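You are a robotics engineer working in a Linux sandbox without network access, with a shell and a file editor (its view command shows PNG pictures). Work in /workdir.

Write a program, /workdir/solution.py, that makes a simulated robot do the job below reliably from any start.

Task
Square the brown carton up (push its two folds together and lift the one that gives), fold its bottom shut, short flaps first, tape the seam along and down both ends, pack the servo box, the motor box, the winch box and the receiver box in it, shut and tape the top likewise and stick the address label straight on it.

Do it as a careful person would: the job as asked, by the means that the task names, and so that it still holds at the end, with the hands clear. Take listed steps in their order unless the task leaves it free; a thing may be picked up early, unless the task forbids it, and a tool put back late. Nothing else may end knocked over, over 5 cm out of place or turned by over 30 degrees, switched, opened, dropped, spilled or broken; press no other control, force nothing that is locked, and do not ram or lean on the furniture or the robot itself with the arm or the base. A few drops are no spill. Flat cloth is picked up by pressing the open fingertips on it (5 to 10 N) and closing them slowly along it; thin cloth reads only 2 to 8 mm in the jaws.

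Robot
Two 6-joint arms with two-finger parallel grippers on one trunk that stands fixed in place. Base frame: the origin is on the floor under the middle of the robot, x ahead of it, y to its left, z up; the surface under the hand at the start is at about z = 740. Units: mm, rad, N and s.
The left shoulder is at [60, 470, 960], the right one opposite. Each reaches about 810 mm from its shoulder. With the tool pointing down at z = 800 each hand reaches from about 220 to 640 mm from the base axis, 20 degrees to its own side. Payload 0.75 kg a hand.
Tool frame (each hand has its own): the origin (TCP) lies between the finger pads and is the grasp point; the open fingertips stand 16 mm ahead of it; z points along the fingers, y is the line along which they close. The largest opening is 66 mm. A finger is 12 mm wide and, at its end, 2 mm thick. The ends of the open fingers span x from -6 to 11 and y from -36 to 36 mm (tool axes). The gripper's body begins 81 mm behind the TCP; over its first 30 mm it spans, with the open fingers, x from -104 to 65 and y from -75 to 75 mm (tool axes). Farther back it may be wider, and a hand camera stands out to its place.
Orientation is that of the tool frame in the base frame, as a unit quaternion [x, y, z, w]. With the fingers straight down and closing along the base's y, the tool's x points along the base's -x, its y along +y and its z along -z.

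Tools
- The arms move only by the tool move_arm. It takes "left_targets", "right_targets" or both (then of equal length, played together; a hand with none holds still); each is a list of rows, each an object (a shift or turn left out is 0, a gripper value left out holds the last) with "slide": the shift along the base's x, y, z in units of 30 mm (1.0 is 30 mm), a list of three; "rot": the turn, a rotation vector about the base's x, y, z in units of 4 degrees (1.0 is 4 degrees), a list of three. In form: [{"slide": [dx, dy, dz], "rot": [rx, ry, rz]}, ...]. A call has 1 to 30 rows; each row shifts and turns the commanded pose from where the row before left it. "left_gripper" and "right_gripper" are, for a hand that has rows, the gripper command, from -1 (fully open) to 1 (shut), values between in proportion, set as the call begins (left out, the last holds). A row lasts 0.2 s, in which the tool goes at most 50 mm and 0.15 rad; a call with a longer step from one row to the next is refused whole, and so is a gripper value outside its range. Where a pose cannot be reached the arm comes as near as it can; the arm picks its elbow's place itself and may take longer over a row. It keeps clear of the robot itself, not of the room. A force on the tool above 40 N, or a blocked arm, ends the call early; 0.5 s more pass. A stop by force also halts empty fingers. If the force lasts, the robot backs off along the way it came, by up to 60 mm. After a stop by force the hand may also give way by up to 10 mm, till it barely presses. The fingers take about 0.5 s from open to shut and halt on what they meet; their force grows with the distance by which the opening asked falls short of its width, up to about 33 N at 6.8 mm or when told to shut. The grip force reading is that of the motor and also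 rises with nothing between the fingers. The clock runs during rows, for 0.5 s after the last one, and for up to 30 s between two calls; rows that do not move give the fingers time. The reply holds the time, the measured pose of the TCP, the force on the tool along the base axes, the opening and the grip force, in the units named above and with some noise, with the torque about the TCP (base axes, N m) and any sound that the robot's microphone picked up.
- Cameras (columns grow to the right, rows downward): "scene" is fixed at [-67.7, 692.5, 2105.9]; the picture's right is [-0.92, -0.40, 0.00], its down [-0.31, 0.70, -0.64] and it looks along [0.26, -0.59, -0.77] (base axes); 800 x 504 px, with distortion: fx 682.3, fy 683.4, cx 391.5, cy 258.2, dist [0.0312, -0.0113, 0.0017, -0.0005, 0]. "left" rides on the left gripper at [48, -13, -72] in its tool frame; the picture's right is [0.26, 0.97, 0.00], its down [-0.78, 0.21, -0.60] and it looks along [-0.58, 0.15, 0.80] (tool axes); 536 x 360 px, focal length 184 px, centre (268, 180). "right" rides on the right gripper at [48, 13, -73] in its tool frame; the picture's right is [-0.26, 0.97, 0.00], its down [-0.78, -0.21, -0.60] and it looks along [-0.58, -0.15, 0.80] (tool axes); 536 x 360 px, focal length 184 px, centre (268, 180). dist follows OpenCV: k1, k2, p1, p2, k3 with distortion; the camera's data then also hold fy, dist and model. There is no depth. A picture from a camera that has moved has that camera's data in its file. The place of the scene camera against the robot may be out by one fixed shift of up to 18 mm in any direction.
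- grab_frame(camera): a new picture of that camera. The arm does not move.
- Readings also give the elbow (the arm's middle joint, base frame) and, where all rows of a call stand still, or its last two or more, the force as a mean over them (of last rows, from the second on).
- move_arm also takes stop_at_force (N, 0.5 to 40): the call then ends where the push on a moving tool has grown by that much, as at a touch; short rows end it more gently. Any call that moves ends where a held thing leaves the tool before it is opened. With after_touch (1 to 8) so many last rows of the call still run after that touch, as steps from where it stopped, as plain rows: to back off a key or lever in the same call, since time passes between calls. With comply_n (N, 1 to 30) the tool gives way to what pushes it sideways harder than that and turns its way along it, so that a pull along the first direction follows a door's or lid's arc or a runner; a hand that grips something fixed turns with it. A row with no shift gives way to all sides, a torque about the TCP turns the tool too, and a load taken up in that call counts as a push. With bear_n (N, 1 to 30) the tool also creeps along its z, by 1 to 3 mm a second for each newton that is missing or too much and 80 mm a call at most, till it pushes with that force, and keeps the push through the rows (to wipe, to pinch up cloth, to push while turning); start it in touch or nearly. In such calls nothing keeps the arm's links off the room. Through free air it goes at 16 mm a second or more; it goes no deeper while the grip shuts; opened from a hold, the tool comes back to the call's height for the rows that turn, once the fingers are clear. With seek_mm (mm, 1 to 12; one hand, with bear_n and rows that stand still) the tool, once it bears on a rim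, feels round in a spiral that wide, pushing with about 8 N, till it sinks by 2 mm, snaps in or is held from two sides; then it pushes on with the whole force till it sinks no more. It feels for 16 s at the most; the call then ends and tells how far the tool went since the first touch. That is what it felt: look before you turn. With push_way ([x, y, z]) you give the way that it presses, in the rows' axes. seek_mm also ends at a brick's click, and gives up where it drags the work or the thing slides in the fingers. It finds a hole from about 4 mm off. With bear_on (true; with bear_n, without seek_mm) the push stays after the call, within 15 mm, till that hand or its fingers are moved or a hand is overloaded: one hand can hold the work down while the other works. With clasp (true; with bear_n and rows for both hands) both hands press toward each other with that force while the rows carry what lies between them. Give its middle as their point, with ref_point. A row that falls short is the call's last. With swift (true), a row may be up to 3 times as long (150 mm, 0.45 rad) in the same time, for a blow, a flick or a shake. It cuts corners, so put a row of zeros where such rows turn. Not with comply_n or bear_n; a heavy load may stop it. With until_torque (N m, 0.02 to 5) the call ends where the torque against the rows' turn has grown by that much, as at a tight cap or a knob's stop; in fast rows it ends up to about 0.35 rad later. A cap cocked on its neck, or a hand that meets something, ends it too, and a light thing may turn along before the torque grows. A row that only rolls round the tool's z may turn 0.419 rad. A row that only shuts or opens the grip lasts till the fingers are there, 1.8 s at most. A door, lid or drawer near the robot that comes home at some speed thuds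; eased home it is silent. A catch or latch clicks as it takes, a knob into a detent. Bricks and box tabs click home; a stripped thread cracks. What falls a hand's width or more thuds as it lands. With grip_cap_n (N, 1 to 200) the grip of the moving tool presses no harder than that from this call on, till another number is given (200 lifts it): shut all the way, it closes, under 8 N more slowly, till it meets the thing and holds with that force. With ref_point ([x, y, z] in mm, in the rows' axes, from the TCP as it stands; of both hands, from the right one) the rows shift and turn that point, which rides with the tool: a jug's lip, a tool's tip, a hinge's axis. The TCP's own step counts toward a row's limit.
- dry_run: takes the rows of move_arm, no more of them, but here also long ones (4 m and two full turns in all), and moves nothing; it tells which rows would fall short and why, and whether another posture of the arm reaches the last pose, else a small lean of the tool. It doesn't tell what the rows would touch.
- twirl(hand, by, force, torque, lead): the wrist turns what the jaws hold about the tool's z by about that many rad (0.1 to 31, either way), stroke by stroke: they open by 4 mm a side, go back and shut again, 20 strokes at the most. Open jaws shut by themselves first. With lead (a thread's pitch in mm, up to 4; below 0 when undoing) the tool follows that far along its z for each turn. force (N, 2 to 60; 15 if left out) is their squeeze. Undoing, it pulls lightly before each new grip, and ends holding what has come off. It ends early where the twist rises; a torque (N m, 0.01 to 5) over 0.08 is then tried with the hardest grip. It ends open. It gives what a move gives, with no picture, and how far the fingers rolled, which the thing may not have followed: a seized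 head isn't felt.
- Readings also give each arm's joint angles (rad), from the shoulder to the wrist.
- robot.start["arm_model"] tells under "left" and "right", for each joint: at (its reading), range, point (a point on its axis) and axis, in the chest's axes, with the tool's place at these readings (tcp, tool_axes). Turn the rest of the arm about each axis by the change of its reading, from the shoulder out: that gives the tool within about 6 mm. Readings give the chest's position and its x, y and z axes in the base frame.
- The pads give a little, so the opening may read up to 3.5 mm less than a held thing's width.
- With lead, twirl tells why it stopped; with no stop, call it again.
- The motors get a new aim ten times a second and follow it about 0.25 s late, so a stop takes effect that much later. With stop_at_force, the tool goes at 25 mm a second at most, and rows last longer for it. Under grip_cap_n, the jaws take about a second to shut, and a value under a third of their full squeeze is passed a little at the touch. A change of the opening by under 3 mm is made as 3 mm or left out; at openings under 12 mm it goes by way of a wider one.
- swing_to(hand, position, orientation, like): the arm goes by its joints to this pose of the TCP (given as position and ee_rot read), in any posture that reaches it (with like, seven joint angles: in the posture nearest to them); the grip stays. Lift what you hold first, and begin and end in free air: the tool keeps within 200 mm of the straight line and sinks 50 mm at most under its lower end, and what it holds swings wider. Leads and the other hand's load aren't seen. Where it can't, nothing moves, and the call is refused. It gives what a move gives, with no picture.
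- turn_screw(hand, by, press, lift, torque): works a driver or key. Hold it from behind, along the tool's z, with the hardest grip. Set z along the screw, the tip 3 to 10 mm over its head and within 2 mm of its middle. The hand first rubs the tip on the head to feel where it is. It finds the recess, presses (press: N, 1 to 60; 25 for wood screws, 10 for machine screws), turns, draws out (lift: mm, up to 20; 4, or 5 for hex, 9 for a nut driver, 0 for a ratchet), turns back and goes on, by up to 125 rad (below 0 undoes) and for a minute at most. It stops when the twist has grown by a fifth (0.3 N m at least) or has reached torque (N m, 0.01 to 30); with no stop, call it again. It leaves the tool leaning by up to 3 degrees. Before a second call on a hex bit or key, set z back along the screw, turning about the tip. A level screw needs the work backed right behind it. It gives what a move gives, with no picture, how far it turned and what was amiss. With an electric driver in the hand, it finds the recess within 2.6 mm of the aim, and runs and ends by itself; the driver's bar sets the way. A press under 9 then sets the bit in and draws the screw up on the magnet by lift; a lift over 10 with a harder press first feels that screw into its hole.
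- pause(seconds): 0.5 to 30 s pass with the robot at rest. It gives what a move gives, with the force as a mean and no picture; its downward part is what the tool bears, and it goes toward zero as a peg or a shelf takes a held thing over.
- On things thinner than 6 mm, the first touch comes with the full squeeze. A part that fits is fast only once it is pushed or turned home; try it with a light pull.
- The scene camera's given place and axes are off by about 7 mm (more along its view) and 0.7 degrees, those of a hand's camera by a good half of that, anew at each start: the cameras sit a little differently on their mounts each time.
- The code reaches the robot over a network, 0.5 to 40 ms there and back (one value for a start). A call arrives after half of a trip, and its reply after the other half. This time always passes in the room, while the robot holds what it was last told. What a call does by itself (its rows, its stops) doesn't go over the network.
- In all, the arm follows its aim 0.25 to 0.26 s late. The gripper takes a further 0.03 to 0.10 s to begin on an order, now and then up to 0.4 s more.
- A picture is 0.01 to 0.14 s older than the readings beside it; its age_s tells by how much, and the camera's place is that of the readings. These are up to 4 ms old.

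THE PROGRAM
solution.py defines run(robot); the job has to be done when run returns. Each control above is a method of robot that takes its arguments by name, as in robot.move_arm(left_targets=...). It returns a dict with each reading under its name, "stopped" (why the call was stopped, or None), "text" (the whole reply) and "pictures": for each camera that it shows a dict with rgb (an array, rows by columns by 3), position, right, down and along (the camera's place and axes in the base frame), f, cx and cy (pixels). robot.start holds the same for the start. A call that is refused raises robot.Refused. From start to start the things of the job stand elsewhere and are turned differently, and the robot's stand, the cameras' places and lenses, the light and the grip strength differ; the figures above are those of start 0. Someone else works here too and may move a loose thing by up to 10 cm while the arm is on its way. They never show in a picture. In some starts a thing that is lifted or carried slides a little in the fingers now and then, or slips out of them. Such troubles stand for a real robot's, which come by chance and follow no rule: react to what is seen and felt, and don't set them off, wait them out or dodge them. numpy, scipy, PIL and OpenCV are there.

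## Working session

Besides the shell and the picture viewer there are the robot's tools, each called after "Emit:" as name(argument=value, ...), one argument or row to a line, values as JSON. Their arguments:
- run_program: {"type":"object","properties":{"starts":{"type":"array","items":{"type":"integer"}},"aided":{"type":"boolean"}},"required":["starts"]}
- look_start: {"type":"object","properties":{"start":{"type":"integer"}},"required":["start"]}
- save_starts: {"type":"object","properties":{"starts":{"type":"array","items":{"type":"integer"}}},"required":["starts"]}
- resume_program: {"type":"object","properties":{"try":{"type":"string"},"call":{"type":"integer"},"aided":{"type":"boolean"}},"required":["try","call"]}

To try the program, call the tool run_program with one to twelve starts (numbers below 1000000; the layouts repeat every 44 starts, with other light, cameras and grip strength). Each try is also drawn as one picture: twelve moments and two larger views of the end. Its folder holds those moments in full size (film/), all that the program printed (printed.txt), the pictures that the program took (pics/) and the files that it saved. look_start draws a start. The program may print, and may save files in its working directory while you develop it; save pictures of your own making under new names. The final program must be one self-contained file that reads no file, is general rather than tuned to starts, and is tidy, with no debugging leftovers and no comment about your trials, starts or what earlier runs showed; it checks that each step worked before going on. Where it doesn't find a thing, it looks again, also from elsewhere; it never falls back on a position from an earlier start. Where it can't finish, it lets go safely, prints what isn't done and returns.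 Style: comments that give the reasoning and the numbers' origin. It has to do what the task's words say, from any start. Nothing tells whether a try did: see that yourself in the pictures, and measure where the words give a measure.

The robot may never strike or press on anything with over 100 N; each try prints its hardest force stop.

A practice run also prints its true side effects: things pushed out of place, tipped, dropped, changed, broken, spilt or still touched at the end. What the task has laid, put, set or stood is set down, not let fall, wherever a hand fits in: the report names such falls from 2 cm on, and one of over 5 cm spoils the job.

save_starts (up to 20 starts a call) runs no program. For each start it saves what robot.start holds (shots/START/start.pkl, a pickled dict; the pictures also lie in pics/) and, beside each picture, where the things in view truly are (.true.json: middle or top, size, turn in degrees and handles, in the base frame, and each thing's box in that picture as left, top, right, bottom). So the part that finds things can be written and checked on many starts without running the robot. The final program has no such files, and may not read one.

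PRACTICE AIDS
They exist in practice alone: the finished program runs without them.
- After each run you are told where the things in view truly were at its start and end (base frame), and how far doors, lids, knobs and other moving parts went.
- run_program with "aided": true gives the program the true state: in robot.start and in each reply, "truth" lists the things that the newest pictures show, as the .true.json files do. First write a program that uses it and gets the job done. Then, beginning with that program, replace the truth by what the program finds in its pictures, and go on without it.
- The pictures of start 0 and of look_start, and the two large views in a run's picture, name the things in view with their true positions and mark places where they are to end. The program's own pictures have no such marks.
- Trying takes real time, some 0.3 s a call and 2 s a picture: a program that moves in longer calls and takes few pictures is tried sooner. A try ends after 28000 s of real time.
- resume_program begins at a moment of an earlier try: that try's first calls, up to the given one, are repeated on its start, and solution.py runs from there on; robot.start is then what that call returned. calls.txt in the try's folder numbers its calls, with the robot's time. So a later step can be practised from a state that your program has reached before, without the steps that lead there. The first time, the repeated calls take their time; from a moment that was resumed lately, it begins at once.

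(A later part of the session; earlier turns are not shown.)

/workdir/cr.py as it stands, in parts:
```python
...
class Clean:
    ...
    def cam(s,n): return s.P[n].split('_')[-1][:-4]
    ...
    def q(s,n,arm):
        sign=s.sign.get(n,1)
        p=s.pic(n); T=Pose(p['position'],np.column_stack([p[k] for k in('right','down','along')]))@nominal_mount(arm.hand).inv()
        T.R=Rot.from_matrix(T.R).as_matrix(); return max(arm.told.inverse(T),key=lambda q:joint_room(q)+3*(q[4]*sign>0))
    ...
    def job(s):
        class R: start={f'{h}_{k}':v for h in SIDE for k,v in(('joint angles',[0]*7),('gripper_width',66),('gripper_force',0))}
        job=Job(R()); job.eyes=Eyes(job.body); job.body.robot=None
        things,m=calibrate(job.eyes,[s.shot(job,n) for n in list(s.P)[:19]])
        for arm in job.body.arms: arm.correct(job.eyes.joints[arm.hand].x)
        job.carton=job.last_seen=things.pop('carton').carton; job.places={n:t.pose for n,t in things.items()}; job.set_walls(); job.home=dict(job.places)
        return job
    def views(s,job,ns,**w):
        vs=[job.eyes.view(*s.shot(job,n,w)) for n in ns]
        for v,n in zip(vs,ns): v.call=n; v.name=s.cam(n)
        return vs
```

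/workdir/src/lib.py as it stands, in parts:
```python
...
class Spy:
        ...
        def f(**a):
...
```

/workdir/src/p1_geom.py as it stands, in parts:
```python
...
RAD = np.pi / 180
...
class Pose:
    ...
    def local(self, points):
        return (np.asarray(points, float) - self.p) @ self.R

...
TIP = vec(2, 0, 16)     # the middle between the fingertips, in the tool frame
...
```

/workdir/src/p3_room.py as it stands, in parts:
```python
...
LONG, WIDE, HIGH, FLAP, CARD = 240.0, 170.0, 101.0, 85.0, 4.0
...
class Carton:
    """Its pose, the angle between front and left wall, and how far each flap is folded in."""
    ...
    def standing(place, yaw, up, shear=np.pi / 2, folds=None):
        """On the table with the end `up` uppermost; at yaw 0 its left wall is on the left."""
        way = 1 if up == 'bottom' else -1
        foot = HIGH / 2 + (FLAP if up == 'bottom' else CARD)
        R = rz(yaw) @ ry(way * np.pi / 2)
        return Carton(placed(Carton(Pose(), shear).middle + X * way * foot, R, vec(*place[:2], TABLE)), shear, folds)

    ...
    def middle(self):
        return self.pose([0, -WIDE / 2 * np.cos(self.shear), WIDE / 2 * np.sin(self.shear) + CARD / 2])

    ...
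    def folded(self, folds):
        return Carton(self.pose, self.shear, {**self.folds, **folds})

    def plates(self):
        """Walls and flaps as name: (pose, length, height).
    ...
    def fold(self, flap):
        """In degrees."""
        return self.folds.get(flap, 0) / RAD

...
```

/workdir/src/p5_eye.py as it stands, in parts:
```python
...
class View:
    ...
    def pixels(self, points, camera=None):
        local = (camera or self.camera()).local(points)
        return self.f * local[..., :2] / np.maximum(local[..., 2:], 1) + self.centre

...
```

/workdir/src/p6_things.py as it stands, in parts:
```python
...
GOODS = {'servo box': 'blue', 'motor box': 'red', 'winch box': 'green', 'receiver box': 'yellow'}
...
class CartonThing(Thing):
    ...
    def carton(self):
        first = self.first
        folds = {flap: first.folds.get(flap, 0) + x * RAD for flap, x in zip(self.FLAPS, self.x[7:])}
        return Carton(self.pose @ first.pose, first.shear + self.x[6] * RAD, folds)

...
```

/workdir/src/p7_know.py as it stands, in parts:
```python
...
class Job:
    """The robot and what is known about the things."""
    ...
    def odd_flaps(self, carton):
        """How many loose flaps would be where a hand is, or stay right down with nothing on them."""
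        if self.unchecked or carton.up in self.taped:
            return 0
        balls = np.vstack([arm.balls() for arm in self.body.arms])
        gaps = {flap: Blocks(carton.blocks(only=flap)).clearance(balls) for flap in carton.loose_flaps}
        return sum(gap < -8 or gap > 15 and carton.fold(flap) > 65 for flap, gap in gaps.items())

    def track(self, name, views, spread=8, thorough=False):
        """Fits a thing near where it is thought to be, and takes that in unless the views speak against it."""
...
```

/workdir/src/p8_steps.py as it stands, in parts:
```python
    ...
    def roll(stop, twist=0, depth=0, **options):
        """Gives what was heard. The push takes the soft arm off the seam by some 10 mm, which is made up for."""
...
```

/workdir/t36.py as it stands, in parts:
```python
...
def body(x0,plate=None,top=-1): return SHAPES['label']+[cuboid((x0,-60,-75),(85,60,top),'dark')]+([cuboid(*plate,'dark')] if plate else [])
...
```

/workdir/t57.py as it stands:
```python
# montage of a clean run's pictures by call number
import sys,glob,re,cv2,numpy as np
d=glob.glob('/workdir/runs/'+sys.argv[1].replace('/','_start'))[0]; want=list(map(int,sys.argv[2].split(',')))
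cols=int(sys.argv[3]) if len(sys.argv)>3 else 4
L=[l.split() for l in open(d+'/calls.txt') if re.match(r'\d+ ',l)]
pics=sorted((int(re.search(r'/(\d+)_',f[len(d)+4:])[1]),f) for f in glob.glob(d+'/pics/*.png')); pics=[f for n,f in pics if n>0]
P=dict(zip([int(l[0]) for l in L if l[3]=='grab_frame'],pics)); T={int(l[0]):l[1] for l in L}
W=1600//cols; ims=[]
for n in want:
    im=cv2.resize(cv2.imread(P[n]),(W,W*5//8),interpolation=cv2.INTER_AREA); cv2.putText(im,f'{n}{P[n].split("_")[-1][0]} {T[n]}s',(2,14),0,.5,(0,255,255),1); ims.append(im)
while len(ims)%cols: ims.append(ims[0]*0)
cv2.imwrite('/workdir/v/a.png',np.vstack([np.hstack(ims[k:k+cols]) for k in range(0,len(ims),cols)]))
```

```bash
cd /workdir && cat cr.py && sed -n 1390,1560p solution.py && python t57.py 132/36 685,686,687,725,726,727,765,766,767,965,966,967 3
```

```text
# a clean run's pictures as shots, for perception offline
import sys,glob,re,json; sys.path.insert(0,'/workdir/src')
from lib import *
class Clean:
    def __init__(s,run):
        d=glob.glob('/workdir/runs/'+run.replace('/','_start'))[0]
        L=[l.split() for l in open(d+'/calls.txt') if re.match(r'\d+ ',l)]
        pics=sorted((int(re.search(r'/(\d+)_',f[len(d)+4:])[1]),f) for f in glob.glob(d+'/pics/*.png')); pics=[f for n,f in pics if n>0]
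        s.P=dict(zip([int(l[0]) for l in L if l[3]=='grab_frame'],pics))
    def cam(s,n): return s.P[n].split('_')[-1][:-4]
    def pic(s,n):
        p=json.load(open(s.P[n][:-3]+'json')); p['rgb']=cv2.imread(s.P[n])[...,::-1].copy(); p['call']=n; return p
    sign={}
    def q(s,n,arm):
        sign=s.sign.get(n,1)
        p=s.pic(n); T=Pose(p['position'],np.column_stack([p[k] for k in('right','down','along')]))@nominal_mount(arm.hand).inv()
        T.R=Rot.from_matrix(T.R).as_matrix(); return max(arm.told.inverse(T),key=lambda q:joint_room(q)+3*(q[4]*sign>0))
    def shot(s,job,n,widths={},park=False):
        group=[n]
        for step in(1,-1):
            k=n+step
            while k in s.P and abs(k-n)<3: group.append(k); k+=step
        for arm in job.body.arms:
            own=[k for k in group if s.cam(k)==arm.hand]
            arm.q=s.q(own[0],arm) if own else PARKED[arm.hand]-arm.offset; arm.width=widths.get(arm.hand,66)
        return s.cam(n),s.pic(n),[a.holding() for a in job.body.arms]
    def job(s):
        class R: start={f'{h}_{k}':v for h in SIDE for k,v in(('joint angles',[0]*7),('gripper_width',66),('gripper_force',0))}
        job=Job(R()); job.eyes=Eyes(job.body); job.body.robot=None
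        things,m=calibrate(job.eyes,[s.shot(job,n) for n in list(s.P)[:19]])
        for arm in job.body.arms: arm.correct(job.eyes.joints[arm.hand].x)
        job.carton=job.last_seen=things.pop('carton').carton; job.places={n:t.pose for n,t in things.items()}; job.set_walls(); job.home=dict(job.places)
        return job
    def views(s,job,ns,**w):
        vs=[job.eyes.view(*s.shot(job,n,w)) for n in ns]
        for v,n in zip(vs,ns): v.call=n; v.name=s.cam(n)
        return vs
    def see(self, camera):
        return self.eyes.view(*self.eyes.shoot(camera))

    def glance(self, name):
        """Views from the scene camera, and from those hands that have the thing before their cameras."""
        names, middle = ['scene'], self.pose(name).p
        for arm in self.body.arms:
            local = (arm.pose @ nominal_mount(arm.hand)).local(middle)
            if local[2] + (130 if name == 'carton' else 50) > 0.7 * np.linalg.norm(local[:2]):
                names.append(arm.hand)
        return [self.see(camera) for camera in names]

    def look(self, arm, point, bearings, tilts=(15, 35), distances=(300, 360), gaze=19):
        """Takes an empty hand to where its camera sees a point along one of these directions; gives that view.

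        The point then lies `gaze` degrees from the tool's axis; from 27 on the fingers are in the way.
        """
        mount, options = nominal_mount(arm.hand), []
        upright = ry(gaze * RAD)
        for R, distance in product(leans(bearings, tilts, (0, 90, 180, 270)), distances):
            options.append([placed(mount.p, R @ upright, point - R[:, 2] * distance)] * 2)
        plan = self.plan(arm, options, self.everything(), [], enough=30)
        if plan.room < 15:
            raise Trouble('the %s hand has no room to look from there' % arm.hand)
        travel(self.body, arm, plan.posture, self.everything(), step=45)
        self.body.hands({arm: OPEN})
        return self.see(arm.hand)

    def guess(self, name, spread, state=None):
        """A thing as it is thought to be, or in another state, free to move as far as it can."""
        if name in self.held:
            arm, pose = self.held[name]
            return HeldThing(SHAPES[name], arm.pose, state or pose, spread)
        if name != 'carton':
            return Thing(SHAPES[name], state or self.pose(name), spread * ON_TABLE)
        carton = state or self.carton
        flaps = {flap: 7 if flap in carton.loose_flaps else 1.5
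                 for flap in CartonThing.FLAPS if carton.shear > 20 * RAD and flap[1] not in self.taped}
        return CartonThing(carton, spread * ON_TABLE, 1 if self.taped else 6, flaps)

    def accept(self, name, thing):
        if name == 'carton':
            self.carton = self.last_seen = thing.carton
        elif name in self.held:
            arm, before = self.held[name]
            self.held[name] = arm, arm.pose.inv() @ thing.pose
            arm.load[:, :3] = self.held[name][1](before.local(arm.load[:, :3]))
        elif name in self.packed:
            self.packed[name] = self.carton.pose.inv() @ thing.pose
        else:
            self.places[name] = thing.pose

    def odd_flaps(self, carton):
        """How many loose flaps would be where a hand is, or stay right down with nothing on them."""
        if self.unchecked or carton.up in self.taped:
            return 0
        balls = np.vstack([arm.balls() for arm in self.body.arms])
        gaps = {flap: Blocks(carton.blocks(only=flap)).clearance(balls) for flap in carton.loose_flaps}
        return sum(gap < -8 or gap > 15 and carton.fold(flap) > 65 for flap, gap in gaps.items())

    def track(self, name, views, spread=8, thorough=False):
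        """Fits a thing near where it is thought to be, and takes that in unless the views speak against it."""
        others = self.things(name)
        match, thing = likeliest(views, others, [self.guess(name, spread)])

        def worth(match, thing):
            return match.support - (45 * self.odd_flaps(thing.carton) if name == 'carton' and thorough else 0)

        def consider(states):
            nonlocal match, thing
            rivals = [likeliest(views, others, [self.guess(name, spread, state)], (5, 2, 1.2)) for state in states]
            rival = max(rivals, key=lambda found: worth(*found))
            if worth(*rival) > worth(match, thing) + 20:
                match, thing = rival

        # Edges draw the fit only from near by, so a thing's other shapes and swivels are tried one by one.
        if name in self.held and match.part < 0.85:
            square = Pose(R=squared(self.held[name][1], Y)) @ self.held[name][1]
            consider([Pose(R=ry(a * RAD)) @ square for a in (-45, -30, -15, 0, 15, 30, 45)])
            # It may have slid toward the fingertips, and a box may hang from them on end.
            if name in GOODS and match.part < 0.85:
                consider([Pose(Z * z, ry(a * RAD)) @ square for z in (14, 28, 40) for a in np.arange(-67.5, 91, 22.5)])
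            elif match.part < 0.7:
                consider([Pose(Z * z, ry(a * RAD)) @ square for z in (14, 28) for a in (-45, -22, 0, 22, 45)])
        if name == 'carton' and match.part < 0.88 and not self.taped:
            consider([thing.carton.sheared(shear) for shear in thing.carton.shear + vec(-20, -10, -5, 5, 10) * RAD if shear > 0])
        for flap in thing.carton.upper_flaps[::-1] if name == 'carton' and thorough and self.carton.up else ():
            if flap in thing.carton.loose_flaps and flap[1] not in self.taped:
                consider([thing.carton.folded({flap: a * RAD}) for a in (-25, 0, 25, 55, 90) if abs(a - thing.carton.fold(flap)) > 18])
        if match.part > 0.6:
            self.accept(name, thing)
        return match

    def states(self, name):
        """The ways in which a thing may have come to rest."""
        if name == 'carton':
            cartons = [self.carton] + [self.last_seen] * (self.last_seen is not self.carton)
            if self.taped:
                cartons += [c.toppled() for c in cartons if c.up != 'top']
            else:
                cartons += [c.sheared(shear * RAD) for c in cartons for shear in ((42, 54, 66, 78, 90) if c.up else (3, 14, 28, 42, 56, 70))]
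            return [self.guess(name, 15, c) for c in cartons]
        pose = self.pose(name)
        if name not in GOODS:
            return [self.guess(name, 15)]
        levels = TABLE + 2 * CARD + vec(0, 36) if self.carton.encloses(pose.p) else [self.ground(pose.p)]
        return [self.guess(name, 15)] + [self.guess(name, 15, Pose((*pose.p[:2], level + np.abs(R[2]) @ SIZES[name] / 2), R))
                                         for R in (np.eye(3), ry(np.pi / 2), rx(np.pi / 2)) for level in levels]

    def ground(self, point):
        """The height at which a box would lie here: on the table or the carton's floor, on the board or on a packed box."""
        tops = [block.bottom + block.height for block in map(self.block, ('board', *self.packed)) if block.under(point)]
        return max([TABLE + 2 * CARD * self.carton.encloses(point), *tops])

    def landed(self, name, pose):
        """A box's pose once it has come to rest on its lowest face."""
        R = squared(pose, Z) @ pose.R
        return Pose((*pose.p[:2], self.ground(pose.p) + np.abs(R[2]) @ SIZES[name] / 2), R)

    def hunt(self, name, views, far, known):
        """Searches the views for a thing in each of its states, up to `far` from where it was; tells if that beats the known match."""
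        def landed(thing):
            return Thing(SHAPES[name], self.landed(name, thing.pose), 15 * ON_TABLE) if name in GOODS else thing

        def odd(thing):
            """A box is seldom tipped over, and seen from one side it may fit a little better so."""
            return 25 * (name in GOODS and abs(thing.pose.R[2, 2]) < 0.7)

        others, views = self.things(name), [view.frozen() for view in views]
        step, turns = (9, range(-75, 91, 15)) if name in GOODS else (12, range(-40, 41, 10) if far < 200 else range(-180, 180, 12))
        candidates = (landed(thing) for state in self.states(name)
                      for thing in search(views, others, state, patch(far, far, step), np.array(turns) * RAD)[:3])
        match, thing = likeliest(views, others, candidates, enough=0.85 if name == 'carton' else 0.7, odd=odd)
        better = match.part > 0.6 and match.shown > 20 and match.support - odd(thing) > known.support - odd(self.guess(name, 0)) + 8
        if better:
            self.accept(name, thing)
        return better

    def find(self, name, arms=None, spread=8):
        """Makes sure of where a thing is; if need be, those of the arms that are free go and look from other sides."""
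        views, before = self.glance(name), self.pose(name).p
        free = [arm for arm in arms or (self.right, self.left) if arm.load is None and not arm.bearing]
        sides = [(arm, -arm.side * bearing) for bearing in (60, 0, 120) for arm in free]
        while True:
            match = self.track(name, views, spread, True)
            # It is sought as far as someone may have moved it; in the last looks, as far as it may have fallen.
            far = 130 if len(sides) > 1 else 240
            if name not in self.held and match.part < 0.75 and self.hunt(name, views, far, match):
                match = self.track(name, views, spread, True)
            # From one side alone, a flap or a thing that has moved may be anywhere along the line of sight.
            plain = name != 'carton' and np.linalg.norm(self.pose(name).p - before) < 10
            if match.sure and (plain or len(views) > 1) or not sides:
                break
            arm, bearing = sides.pop(0)
            try:
                views.append(self.look(arm, self.pose(name).p, (bearing - 30, bearing, bearing + 30)))
            except Trouble:
                pass
        if match.score < 0.5:
            raise Trouble('the %s is not to be seen' % name)
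        self.review(views, name)

    def review(self, views, seen):
        """Others work here too: searches for whatever else ought to show in these views and does not."""
        names, things = list(self.places), self.things()
        settled = [seen] + ['feeder'] * ('label' in self.packed or 'loose label' in self.held)      # it is known by its label
        for name, match in zip(names, fit([view.frozen() for view in views], things, things[:len(names)], [2])):
            if name not in settled and match.shown > 40 and match.part < 0.25:
                self.hunt(name, views, 130, match)

    def confirm(self, name, *plans):
```

View /workdir/v/a.png

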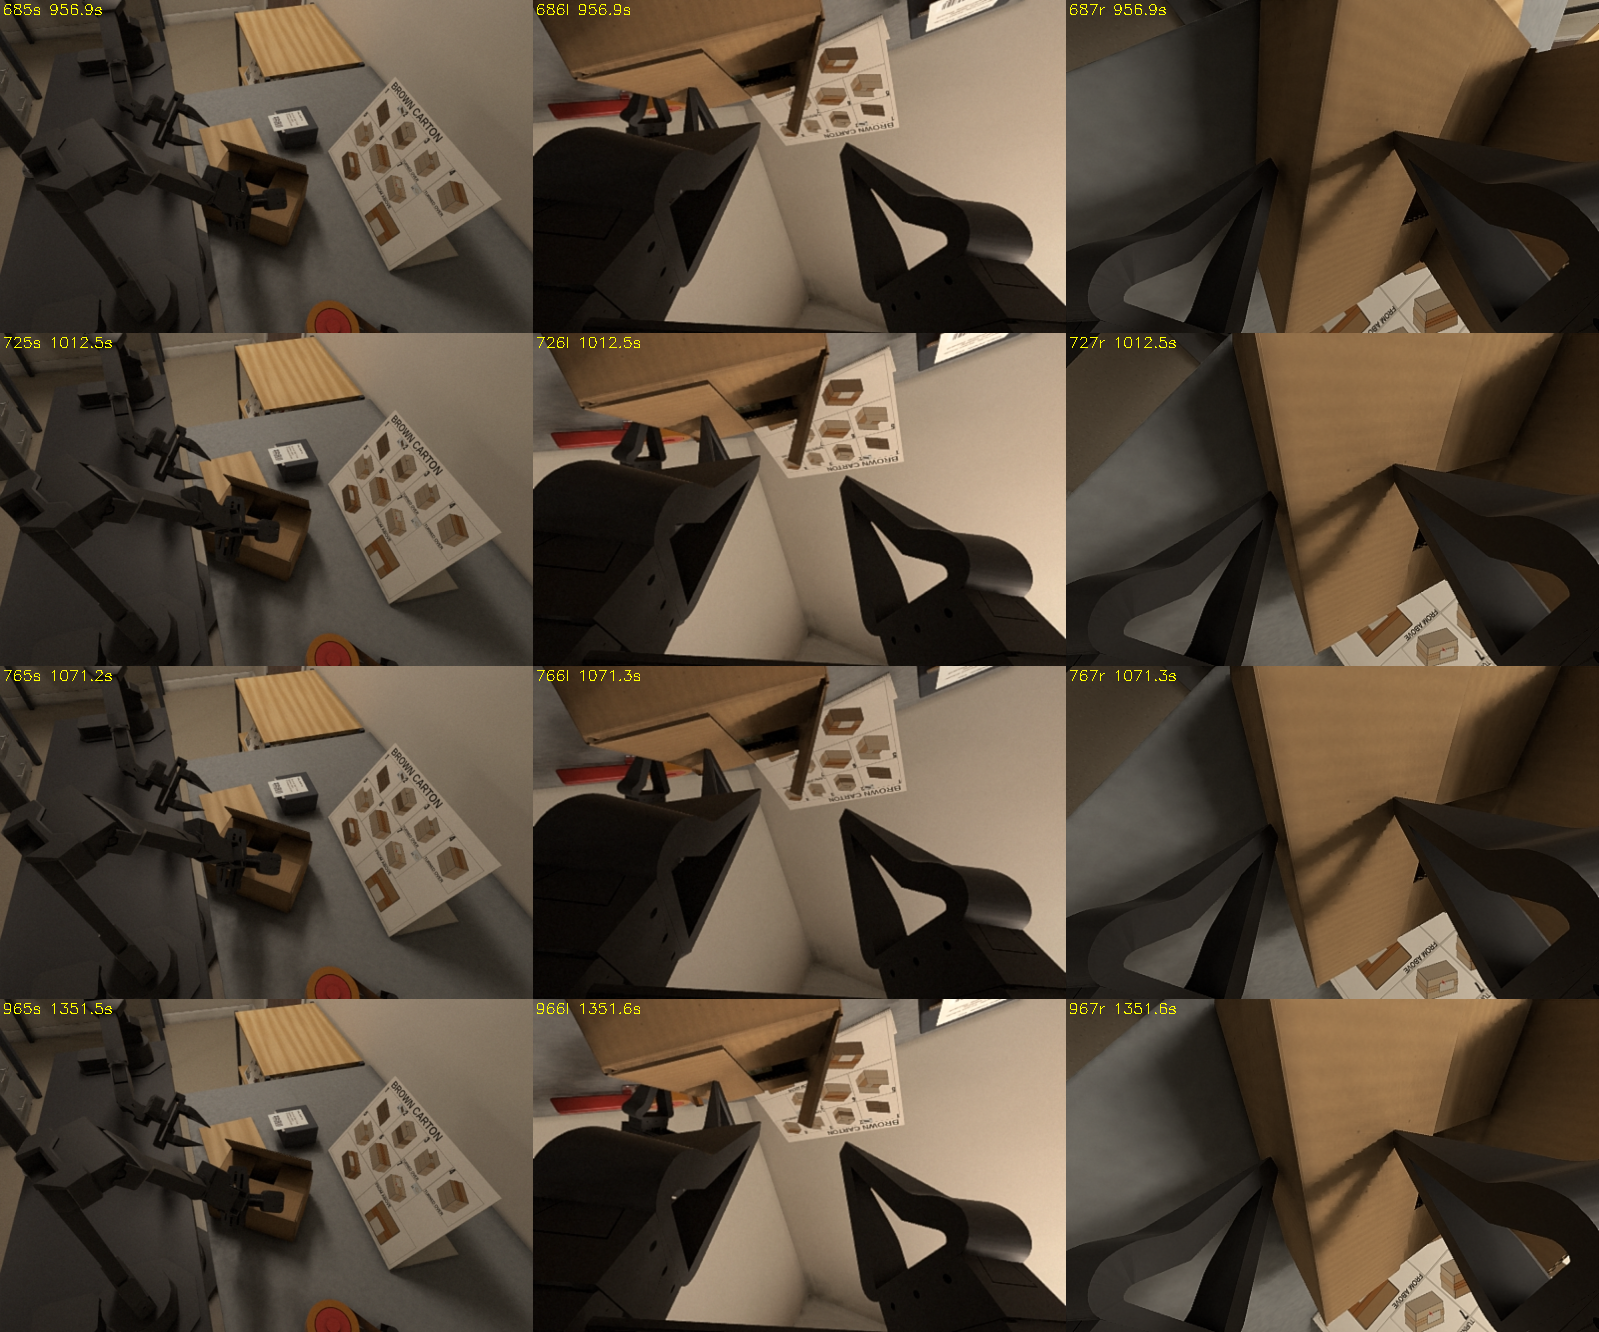

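```bash
cd /workdir && cat > t58.py <<'EOF'
from cr import *
c=Clean('132/36'); job=c.job()
job.taped=set(['bottom']) if isinstance(job.taped,set) else ['bottom']
import inspect
print(inspect.getsource(type(job.carton))[:5200])
print(inspect.getsource(Job.__init__))
print(inspect.getsource(work_place))
EOF
python t58.py
```

```text
    if th<10*RAD and 'brown carton' in TR: return Carton(tpose(TR['brown carton'],740),th,folds)

    def __init__(self, robot):
        self.body = Body(robot)
        self.left, self.right = self.body.arms
        self.eyes = self.carton = None
        self.last_seen = None      # the carton as the pictures last showed it
        self.places = {}           # name: pose, of what lies about
        self.packed = {}           # name: pose in the carton's frame
        self.held = {}             # name: arm and pose in its tool frame
        self.unsure = []           # what the survey has not shown clearly
        self.home = {}             # name: pose at the start
        self.origin = {}           # name: pose to put it back to
        self.taped = set()         # the carton's ends whose flaps are held down by tape
        self.sealed = set()        # those on which the strip has been seen to be whole
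        self.unchecked = False     # whether tape has been run since it was last looked at
        self.leeway = 3            # by how many mm the hand's balls, which are on the large side, may overlap a thing

def work_place(job):
    """Where the carton is shut: as near to the left arm as board and feeder allow.

    It keeps about as far from the table's edge as the board does, 30 mm from the robot's stand, and
    with its flaps within the right arm's reach. The hand must fit beside the gun.
    """
    room, (x, y, _) = Blocks(job.room(without=GOODS)), job.home['board'].p
    x = np.clip(x + 5, 352, 425)
    for y in np.arange(min(y - 200, max(-140, job.home['tape gun'].p[1] + 270)), -400, -5):
        K = Carton.standing((x, y), WORK_YAW, 'bottom').rim
        outline = [(*K([u * 124, v * 87, 0])[:2], z, 0) for u in (-1, 0, 1) for v in (-1, 0, 1) for z in (TABLE + 5, TABLE + 70)]
        if room.clearance(np.array(outline)) > 22:
            return vec(x, y)
    raise Trouble('there is no free place for the carton')
```

```bash
cd /workdir && a=$(grep -n "^class Carton[(:]" solution.py | cut -d: -f1) && sed -n "$a,$((a+135))p" solution.py; sed -n 1587,1602p solution.py; grep -n "def shut_and_tape" -A32 solution.py
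```

```text
class Carton:
    """Its pose, the angle between front and left wall, and how far each flap is folded in."""

    def __init__(self, pose, shear=np.pi / 2, folds=None):
        self.pose, self.shear, self.folds = pose, shear, dict(folds or {})

    @staticmethod
    def standing(place, yaw, up, shear=np.pi / 2, folds=None):
        """On the table with the end `up` uppermost; at yaw 0 its left wall is on the left."""
        way = 1 if up == 'bottom' else -1
        foot = HIGH / 2 + (FLAP if up == 'bottom' else CARD)
        R = rz(yaw) @ ry(way * np.pi / 2)
        return Carton(placed(Carton(Pose(), shear).middle + X * way * foot, R, vec(*place[:2], TABLE)), shear, folds)

    @property
    def middle(self):
        return self.pose([0, -WIDE / 2 * np.cos(self.shear), WIDE / 2 * np.sin(self.shear) + CARD / 2])

    @property
    def yaw(self):
        return np.arctan2(-self.pose.R[0, 1], self.pose.R[1, 1])

    @property
    def up(self):
        """The end that is uppermost, or None while it lies."""
        return None if abs(self.pose.R[2, 0]) < 0.7 else 'top' if self.pose.R[2, 0] > 0 else 'bottom'

    def swing_to(self, yaw):
        """The least turn to a yaw; the carton looks the same from the front and from behind."""
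        return (yaw - self.yaw + np.pi / 2) % np.pi - np.pi / 2

    def near(self, place, yaw, mm, degrees):
        return np.linalg.norm(self.middle[:2] - place) < mm and abs(self.swing_to(yaw)) < degrees * RAD

    def moved(self, motion):
        return Carton(motion @ self.pose, self.shear, self.folds)

    def toppled(self):
        """The shut bottom is its heavy end: from its flaps it falls on a wall, and from there on to that bottom."""
        away, foot = (self.rim.R[:, 1], (WIDE + CARD) / 2) if self.up else (-self.pose.R[:, 0], HIGH / 2 + CARD)
        edge = vec(*self.middle[:2], TABLE) + away * foot
        return self.moved(placed(edge, turn(np.cross(Z, away) * np.pi / 2), edge))

    def sheared(self, shear):
        """Lying, it keeps its lower wall; standing, its middle."""
        other = Carton(self.pose, shear, self.folds)
        return other.moved(Pose(self.middle - other.middle)) if self.up else other

    @property
    def rim(self):
        """The middle of a standing carton's upper rim; x runs along the seam, away from the left arm."""
        along = self.pose.R[:, 1] * np.sign(self.pose.R[:, 1] @ vec(0.6, -0.8, 0))
        return Pose(self.middle + Z * HIGH / 2, frame(Z, x=along))

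    def folded(self, folds):
        return Carton(self.pose, self.shear, {**self.folds, **folds})

    def plates(self):
        """Walls and flaps as name: (pose, length, height).

        A plate's y runs along its crease from the pose's origin, x away from it, z into the carton.
        """
        up = vec(0, -np.cos(self.shear), np.sin(self.shear)) * WIDE
        corners = [vec(0, -LONG / 2, CARD / 2), vec(0, LONG / 2, CARD / 2)]
        corners += [corners[1] + up, corners[0] + up]
        plates = {}
        for k, wall in enumerate(WALLS):
            a, b = corners[k], corners[(k + 1) % 4]
            length, short = (WIDE, True) if k % 2 else (LONG, False)
            along = (b - a) / length
            middle = self.pose @ Pose((a + b) / 2, np.column_stack([X, along, vec(0, -along[2], along[1])]))
            plates[wall] = middle @ Pose((-HIGH / 2, 0, 0)), length, HIGH
            for end, R in (('top', np.eye(3)), ('bottom', rz(np.pi))):
                crease = Pose(R[:, 0] * (HIGH / 2 - CARD * short), R @ ry(-self.folds.get((wall, end), 0.0)))
                plates[wall, end] = middle @ crease, length - 5, FLAP
        return plates

    def plate(self, name):
        return self.plates()[name][0]

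    @property
    def upper_flaps(self):
        """In the order of folding: the short ones on the left and right, then the long ones at the rim's +y and -y."""
        inward, R = {wall: self.plate(wall).R[:, 2] for wall in WALLS}, self.rim.R
        return [(max(WALLS, key=lambda wall: inward[wall] @ way), self.up) for way in (R[:, 0], -R[:, 0], -R[:, 1], R[:, 1])]

    @property
    def loose_flaps(self):
        """The upper flaps that no other one lies on."""
        flaps = self.upper_flaps if self.up else []
        return flaps[2:] if any(self.fold(flap) > 28 for flap in flaps[2:]) else flaps

    def fold(self, flap):
        """In degrees."""
        return self.folds.get(flap, 0) / RAD

    def blocks(self, without=(), only=None):
        return [span(pose, (0, -length / 2, -CARD / 2), (height, length / 2, CARD / 2))
                for name, (pose, length, height) in self.plates().items() if name not in without and only in (None, name)]

    def encloses(self, point):
        return bool(self.up) and np.all(np.abs(self.rim.local(point)[:2]) < (LONG / 2, WIDE / 2))

# ---------------------------------------------------------------- finding a way

def between(poses, step=25.0):
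    """The poses with more of them put in between."""
    out = [poses[0]]
    for a, b in zip(poses, poses[1:]):
        d, angle = a.gap(b)
        n = int(np.ceil(max(1, d / step, angle * 200 / step)))
        out += [a.toward(b, (i + 1) / n) for i in range(n)]
    return out


STAND = span(Pose(), (-400, -700, 600), (175, 700, 820))
GUARDED = Blocks([span(Pose(), (-400, -700, 600), (176, 700, 835))])


def off_guard(arm, q):
    """How clear the hand is of the zone round the stand in which the robot halts it, as dry_run tells.

    That goes by the readings, and takes hold from 2 mm before; the halt is silent, so it counts double.
    """
    balls = hand_balls(round(arm.width))
    return 2 * (GUARDED.clearance(np.column_stack([arm.told.forward(q - arm.offset)(balls[:, :3]), balls[:, 3]])) - 4)


class Space:
    """How clear an arm's postures are of the things, the table and the other arm."""

    def __init__(self, body, arm, blocks):
        self.arm, self.other = arm, body.other(arm).balls()
        self.blocks = Blocks(list(blocks) + [span(Pose(), (-400, -1200, 600), (1400, 1200, TABLE)), STAND]
                             + [span(a.shoulder, (-100, -75, -250), (60, 75, -70)) for a in body.arms])

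    def bear(self, arm, force):
        """Leaves the hand pressing down."""
        arm.bearing = True
        self.body.play({arm: [arm.goal] * 12}, press=[arm], bear_n=force, push_way=[0, 0, -1], bear_on=True)

    def lift_off(self, arm, aside=0):
        """Bearing down leaves the soft arm's aim up to 6 cm low, so the hand has to be seen to rise before it goes on."""
        arm.bearing = False
        self.body.go(arm, arm.pose.shifted(Z * 35 + aside), step=12, within=6)

    def touch(self, arm):
        """Lets the fingertips down till they rest, and gives the hand's pose there."""
        self.body.push(arm, [arm.goal] * 8, bear_n=4, push_way=[0, 0, -1])
        arm.goal, arm.lag = arm.pose, np.zeros(6)      # the next move then begins without a jerk
        return arm.pose

2379:def shut_and_tape(job):
2380-    fold_shut(job)
2381-    for attempt in range(3):
2382-        try:
2383-            take_gun(job)
2384-            job.enter(tape_plan(job))
2385-            sight_gun(job)
2386-            # Held by less of its handle, the gun gives way under the roller's push.
2387-            if attempt < 2 and abs(job.held['tape gun'][1].inv()(TIP)[2] - gun_grip(SLANT)(TIP)[2]) > 12:
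2388-                raise Trouble('the tape gun has slid in the jaws')
2389-            break
2390-        except Trouble:
2391-            if attempt == 2:
2392-                raise
2393-            let_go(job, job.right)
2394-    run_tape(job)
2395-    put_gun_back(job)
2396-
2397-
2398-# ---------------------------------------------------------------- turning the carton over
2399-
2400-@patient
2401-def slide_shut(job, place, yaw, tries):
2402-    """Both open hands clasp the shut carton's ends and take it along the table.
2403-
2404-    The joints' friction may pass for the clasp's force, so each further try begins closer and presses harder.
2405-    """
2406-    body = job.body
2407-    line = job.carton.rim @ Pose((0, 0, -26))
2408-    end = Pose(vec(*place, line.p[2]), rz(yaw - np.pi / 2))
2409-    way = [line.toward(end, t) for t in (0, 0.33, 0.67, 1)]
2410-    body.hands({arm: OPEN for arm in body.arms})
2411-    plans = []
```

```bash
cd /workdir && cat > t58.py <<'EOF'
from cr import *
c=Clean('132/36'); job=c.job()
job.taped={'bottom'}; job.sealed={'bottom'}
for n in GOODS: job.places.pop(n)
for n in (685,725,765,807,847,886,925,965):
    base=Carton.standing((363,-216),55*RAD,'top'); f=base.upper_flaps
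    job.carton=job.last_seen=base.folded({f[0]:np.pi/2,f[1]:np.pi/2,f[2]:25*RAD,f[3]:np.pi/2})
    vs=c.views(job,[n,n+1,n+2],left=36)
    job.track('carton',vs[:1],15)
    for _ in range(2): m=job.track('carton',vs,8,True)
    K=job.carton.rim; p=job.right.pose
    tips=[K.local(p(TIP+Y*s*33)).round() for s in(1,-1)]
    print(n,job.carton.middle.round(),round(job.carton.yaw/RAD),[round(job.carton.fold(x)) for x in job.carton.upper_flaps],round(m.part,2),tips)
EOF
timeout 250 python t58.py
```

```text
685 [ 363. -216.  794.] 55 [90, 90, 25, 90] 0.57 [array([-56., -51.,  -3.]), array([ -31., -100.,  -39.])]
725 [ 349. -219.  794.] 51 [90, 91, 30, 93] 0.65 [array([-40., -34.,  -3.]), array([-24., -91., -33.])]
765 [ 353. -215.  794.] 51 [90, 91, 30, 94] 0.66 [array([-39., -35.,  -3.]), array([-23., -92., -33.])]
807 [ 354. -213.  794.] 52 [90, 91, 31, 93] 0.67 [array([-39., -35.,  -3.]), array([-22., -92., -33.])]
847 [ 357. -213.  794.] 52 [90, 90, 31, 92] 0.66 [array([-37., -35.,  -3.]), array([-21., -92., -34.])]
886 [ 359. -213.  794.] 53 [90, 90, 30, 93] 0.7 [array([-40., -34.,  -3.]), array([-25., -91., -33.])]
925 [ 356. -214.  794.] 53 [90, 90, 30, 93] 0.68 [array([-39., -35.,  -3.]), array([-23., -91., -33.])]
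965 [ 360. -208.  794.] 55 [90, 90, 30, 93] 0.59 [array([-37., -39.,  -3.]), array([-23., -92., -39.])]
```

```bash
cd /workdir && sed -n 1010,1110p solution.py; sed -n 1159,1181p solution.py; sed -n 1213,1237p solution.py; grep -n "^def " src/lib.py
```

```text
class Match(namedtuple('Match', 'shown part doubt support')):
    """How many points of a thing's colour edges should show, what part of them does, by about how many mm
    (a degree counts as one) its pose may be off, and by how many points all its edges speak for it."""

    @property
    def score(self):
        return self.part * self.shown / (self.shown + 10)

    @property
    def sure(self):
        return self.part > 0.75 and self.shown > 20 and self.doubt < 4

    @property
    def refuted(self):
        return self.shown > 25 and self.part < 0.6


def fit(views, things, sought, widths=(8, 4, 2, 1.2)):
    """Moves the sought things and the views' unknowns till the edges match, looking ever less far for them."""
    unknowns = list({id(u): u for u in [*sought, *(u for view in views for u in view.unknowns)]}.values())
    free = [(u, k) for u in unknowns for k in np.flatnonzero(u.spread)]
    columns = {id(u): [j for j, (owner, _) in enumerate(free) if owner is u] for u in unknowns}
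    prior = np.array([u.spread[k] ** -2 for u, k in free])
    for width in widths:
        edges = [Edges(view, things, sought, int(2 * width + 2)) for view in views]
        for _ in range(4):
            normal, pull = np.diag(prior), -prior * [u.x[k] for u, k in free]
            R, p = stacked(things)
            moved = [pair for thing in sought for pair in thing.varied(lambda: stacked(things))]
            for edge in edges:
                view, camera = edge.view, edge.view.camera()
                place = edge.place(R, p, camera)
                miss, trust = edge.match(place, width)
                cameras = [c for u in view.unknowns for c in u.varied(view.camera)]
                own = [j for u in [*sought, *view.unknowns] for j in columns[id(u)]]
                varied = [edge.place(*pair, camera) for pair in moved] + [edge.place(R, p, c) for c in cameras]
                J = (np.reshape(varied, (len(own), len(place))) - place) / LITTLE
                # Neighbouring points err alike, and the shapes are true to about a millimetre.
                weight = trust * np.where(edge.plain, 0.3, 1) / (0.5 + width + (1.5 * edge.grain) ** 2) / 2
                normal[np.ix_(own, own)] += J * weight @ J.T
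                pull[own] += J @ (weight * miss)
            for (u, k), step in zip(free, np.linalg.solve(normal, pull)):
                u.x[k] += step
    R, p = stacked(things)
    tally = np.zeros((len(things), 3))
    for edge in edges:
        found = edge.match(edge.place(R, p, edge.view.camera()), 1.5 + edge.grain[:, None])[1] > 0.25
        # An edge of shade alone often fails to show, so its absence counts less.
        support = np.where(found, 1, np.where(edge.plain, -1, -1.5))
        np.add.at(tally, edge.owner[edge.solid], np.column_stack([~edge.plain, found & ~edge.plain, support]))
    variance = np.diag(np.linalg.inv(normal))
    return [Match(shown, found / max(shown, 1), np.sqrt(sum(variance[j] for j in columns[id(thing)] if free[j][1] < 6)), support)
            for thing in sought for shown, found, support in [tally[things.index(thing)]]]


def search(views, others, thing, shifts, turns):
    """Tries the thing at all these shifts and turns about the upright. Gives it where its colour shows best,
    for each turn, the best first."""
    parts = [(solid, pose) for solid, pose in zip(thing.solids, thing.poses()) if solid.paint != PAINT['dark']]
    paints = {solid.paint for solid, _ in parts}
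    rng = np.random.default_rng(0)
    inside = np.vstack([pose(rng.dirichlet([0.15] * len(solid.corners), 100 // len(parts)) @ solid.corners) for solid, pose in parts])
    middle = inside.mean(0)
    # The colour has to end where the thing does.
    rim = inside[ConvexHull(inside[:, :2]).vertices]
    outside = np.vstack([rim, (rim + np.roll(rim, 1, 0)) / 2])
    outside += 22 * (outside - middle) * (1, 1, 0) / np.linalg.norm((outside - middle)[:, :2], axis=1, keepdims=True)
    points = (np.vstack([inside, outside]) - middle).astype(np.float32)
    weights = np.r_[[1 / len(inside)] * len(inside), [-0.4 / len(outside)] * len(outside)]
    scores = np.zeros((len(turns), len(shifts)))
    for view in views:
        camera = view.camera()
        like = np.max([view.likeness(paint) for paint in paints], axis=0)
        pro, contra = view.clear.copy(), view.clear.copy()
        for other in others:
            for solid, pose in zip(other.solids, other.poses()):
                corners = pose(solid.corners)
                if camera.local(corners)[:, 2].min() > 20:
                    if any(np.abs(LOOKS[solid.paint, 1:] - LOOKS[paint, 1:]).sum() < 0.15 for paint in paints):
                        view.blank(pro, corners, camera)
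                    if np.linalg.norm(corners - camera.p, axis=1).min() < np.linalg.norm(middle - camera.p) - 40:
                        view.blank(contra, corners, camera)
        evidence = cv2.blur((like * pro - 0.5 * (1 - like) * contra).astype(np.float32), (3, 3))
        places = camera.local(middle + shifts).astype(np.float32)[:, None]
        for k, angle in enumerate(turns):
            local = places + points @ (rz(angle).T @ camera.R).astype(np.float32)
            scores[k] += sampled(evidence, view.f * local[..., :2] / np.maximum(local[..., 2:], 1) + view.centre.astype(np.float32)) @ weights
    return [thing.moved(placed(middle, rz(turns[k]), middle + shifts[scores[k].argmax()])) for k in np.argsort(-scores.max(1))]


def likeliest(views, others, candidates, widths=(8, 4, 2, 1.2), enough=0.9, odd=lambda thing: 0):
    """Fits the candidates in turn till one matches well; gives the best match, and its thing. `odd` counts against one."""
    fits = []
    for thing in candidates:
        fits.append((fit(views, others + [thing], [thing], widths)[0], thing))
        if fits[-1][0].score > enough and not odd(thing):
            break
    return max(fits, key=lambda found: found[0].support - odd(found[1]))


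def patch(x, y, step):
class CartonThing(Thing):
    """The carton with its shear and its flaps' angles as further unknowns."""

    FLAPS = list(product(WALLS, ('top', 'bottom')))
    PLATES = [cuboid((0, -length / 2, -CARD / 2), (height, length / 2, CARD / 2), 'card')
              for _, length, height in Carton(Pose()).plates().values()]

    def __init__(self, carton, spread=(0,) * 6, shear=0, flaps=None):
        super().__init__(self.PLATES, Pose(carton.middle), [*spread, shear] + [(flaps or {}).get(f, 0) for f in self.FLAPS])
        self.first = Carton(self.guess.inv() @ carton.pose, carton.shear, carton.folds)

    @property
    def carton(self):
        first = self.first
        folds = {flap: first.folds.get(flap, 0) + x * RAD for flap, x in zip(self.FLAPS, self.x[7:])}
        return Carton(self.pose @ first.pose, first.shear + self.x[6] * RAD, folds)

    def poses(self):
        return [pose for pose, _, _ in self.carton.plates().values()]


# ---------------------------------------------------------------- the cameras

    def shoot(self, name):
        """A picture, with the arms as they stood."""
        return name, self.body.robot.grab_frame(camera=name)['pictures'][name], [arm.holding() for arm in self.body.arms]

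    def view(self, name, picture, arms):
        if name == 'scene':
            given = Pose(picture['position'], np.column_stack([picture[k] for k in ('right', 'down', 'along')]))
            stray = Unknown([self.slack] * 3 + [0] * 3)
            view = View(picture, self.grey[name], lambda: given @ nudge(stray.x) @ self.error(name), [stray, self.errors[name]])
        else:
            own, errors, mount = next(arm for arm in arms if arm.hand == name), self.joints[name], nominal_mount(name)
            stray = Unknown([0.8] * 3 + [0.13] * 3)      # what play and sag leave over
            view = View(picture, self.grey[name], lambda: own.correct(errors.x).pose @ nudge(stray.x) @ mount @ self.error(name),
                        [stray, errors, self.errors[name]])
        for arm in arms:
            balls = arm.correct(self.joints[arm.hand].x).balls()
            own_hand = len(hand_balls(0)) * (arm.hand == name)
            view.hide_balls(balls[own_hand:])
            for side in (1, -1) if own_hand else ():
                root = [(x, side * (arm.width / 2 + y), z) for x, y, z in
                        ((19, 42, -42), (-26, 6, -62), (-26, 45, -62), (15, 6, -66), (19, 45, -62))]
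                view.blank(view.clear, arm.pose(np.vstack([finger(side, arm.width), root])), view.camera(), 4)
        return view

    def own_fingers(self, hand, pictures):
7:def I(v): return str(np.round(v).astype(int).tolist()).replace(' ','')
8:def load(f): return pickle.load(open(f,'rb'))
9:def loads(f):
16:def log(*a):
39:def tfit(T):
58:def tpose(t,z=None):
62:def cs(c): return f"{(c.up or 'l')[0]}{I(c.middle)} y{c.yaw/RAD:.0f} W{c.shear/RAD:.0f} "+' '.join(f'{k[0][0]}{k[1][0]}{v/RAD:.0f}' for k,v in c.folds.items() if abs(v)>4*RAD and not(c.up and k[1]!=c.up and v>1.3))
63:def state(job,name):
74:def unlean(R):
77:def frozen(job):
80:def record(*a):
82:def wrap(owner,name,make):
86:def instrument():
132:def rundir(run): return (_g.glob(f'/workdir/runs/{run}')+_g.glob(f'/workdir/runs/{run.replace("/","_start")}')+_g.glob(f'/workdir/runs/{run}_*'))[0]
149:def restore(robot,run,n):
154:def drive(robot,first=0,last=99,resume=None,before=None):
```

```bash
cd /workdir && cat > t58.py <<'EOF'
from cr import *
c=Clean('132/36'); job=c.job()
job.taped={'bottom'}; job.sealed={'bottom'}
for n in GOODS: job.places.pop(n)
for n in (725,965):
  for sl,sr in ((1,1),(-1,1),(1,-1),(-1,-1)):
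    c.sign={n+1:sl,n+2:sr}
    for a2 in (90,70):
      base=Carton.standing((352,-216),52*RAD,'top'); f=base.upper_flaps
      job.carton=job.last_seen=base.folded({f[0]:np.pi/2,f[1]:np.pi/2,f[2]:25*RAD,f[3]:a2*RAD})
      vs=c.views(job,[n,n+1,n+2],left=36)
      m=job.track('carton',vs,8,True)
      print(n,sl,sr,a2,job.carton.middle.round(),round(job.carton.yaw/RAD),[round(job.carton.fold(x)) for x in job.carton.upper_flaps],round(m.part,2),round(m.support),m.shown,job.odd_flaps(job.carton),np.round([a.q[4] for a in job.body.arms],2))
EOF
timeout 250 python t58.py
```

```text
725 1 1 90 [ 349. -218.  794.] 51 [90, 90, 30, 93] 0.66 259 305.0 0 [0.9 0.3]
725 1 1 70 [ 351. -222.  794.] 52 [91, 90, 28, 58] 0.63 224 285.0 0 [0.9 0.3]
725 -1 1 90 [ 352. -216.  794.] 52 [90, 90, 25, 90] 0.57 156 306.0 0 [-0.9  0.3]
725 -1 1 70 [ 352. -216.  794.] 52 [90, 90, 25, 70] 0.54 141 293.0 0 [-0.9  0.3]
725 1 -1 90 [ 352. -216.  794.] 52 [90, 90, 25, 90] 0.55 190 287.0 0 [ 0.9 -0.3]
725 1 -1 70 [ 352. -216.  794.] 52 [90, 90, 25, 70] 0.52 171 298.0 0 [ 0.9 -0.3]
725 -1 -1 90 [ 352. -216.  794.] 52 [90, 90, 25, 90] 0.58 57 311.0 0 [-0.9 -0.3]
725 -1 -1 70 [ 352. -216.  794.] 52 [90, 90, 25, 70] 0.51 23 312.0 0 [-0.9 -0.3]
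965 1 1 90 [ 352. -216.  794.] 52 [90, 90, 25, 90] 0.58 189 287.0 0 [1.  0.3]
965 1 1 70 [ 352. -216.  794.] 52 [90, 90, 25, 70] 0.6 126 284.0 0 [1.  0.3]
965 -1 1 90 [ 352. -216.  794.] 52 [90, 90, 25, 90] 0.53 128 289.0 0 [-1.   0.3]
965 -1 1 70 [ 352. -216.  794.] 52 [90, 90, 25, 70] 0.53 69 275.0 0 [-1.   0.3]
965 1 -1 90 [ 360. -215.  794.] 54 [90, 90, 28, 90] 0.66 215 267.0 0 [ 1.  -0.3]
965 1 -1 70 [ 352. -216.  794.] 52 [90, 90, 25, 70] 0.59 163 286.0 0 [ 1.  -0.3]
965 -1 -1 90 [ 357. -214.  794.] 54 [90, 90, 28, 90] 0.61 203 268.0 0 [-1.  -0.3]
965 -1 -1 70 [ 352. -216.  794.] 52 [90, 90, 25, 70] 0.52 144 284.0 0 [-1.  -0.3]
```

```bash
cd /workdir && grep -ln "def draw\|def overlay" *.py src/*.py | head; cat > t58.py <<'EOF'
from cr import *
c=Clean('132/36'); job=c.job()
job.taped={'bottom'}; job.sealed={'bottom'}
for n in GOODS: job.places.pop(n)
rows=[]
for n,sr in ((725,1),(965,-1)):
    c.sign={n+1:1,n+2:sr}
    base=Carton.standing((352,-216),52*RAD,'top'); f=base.upper_flaps
    job.carton=job.last_seen=base.folded({f[0]:np.pi/2,f[1]:np.pi/2,f[2]:25*RAD,f[3]:90*RAD})
    vs=c.views(job,[n,n+1,n+2],left=36)
    for _ in range(3): m=job.track('carton',vs,8,True)
    print(m,[round(job.carton.fold(x)) for x in job.carton.upper_flaps],job.carton.shear/RAD)
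    ims=[]
    for v in vs:
        im=cv2.resize(cv2.imread(c.P[v.call]),None,fx=2,fy=2); im=np.clip(im*1.6,0,255).astype(np.uint8); cam=v.camera()
        for name,(pose,l,h) in job.carton.plates().items():
            if isinstance(name,tuple) and name[1]!='top': continue
            cs_=pose(np.array([(0,-l/2,-CARD/2),(h,-l/2,-CARD/2),(h,l/2,-CARD/2),(0,l/2,-CARD/2)]))
            for a,b in zip(cs_,np.roll(cs_,1,0)):
                P=np.linspace(a,b,25); P=P[cam.local(P)[:,2]>15]
                if len(P):
                    for u in v.pixels(P): 
                        if abs(u).max()<3000: cv2.circle(im,tuple(int(2*x) for x in u),1,(0,255,0) if isinstance(name,tuple) else (255,255,0),-1)
        if v.name=='scene': im=im[300:800,500:1100]
        elif v.name=='left': im=im[0:500,0:800]
        else: im=im[0:720,300:1072]
        ims.append(cv2.resize(im,(int(im.shape[1]*500/im.shape[0]),500)))
    rows.append(np.hstack(ims))
cv2.imwrite('v/a.png',np.vstack(rows))
EOF
timeout 250 python t58.py
```

```text
solution.py
t60.py
src/dv.py
src/p8_steps.py
Match(shown=np.float64(304.0), part=np.float64(0.6480263157894737), doubt=np.float64(1.7171807346458499), support=np.float64(220.5)) [90, 91, 30, 94] 89.1482498150254
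Match(shown=np.float64(272.0), part=np.float64(0.6617647058823529), doubt=np.float64(1.732213644124344), support=np.float64(205.0)) [91, 89, 28, 91] 88.03442417828838
```

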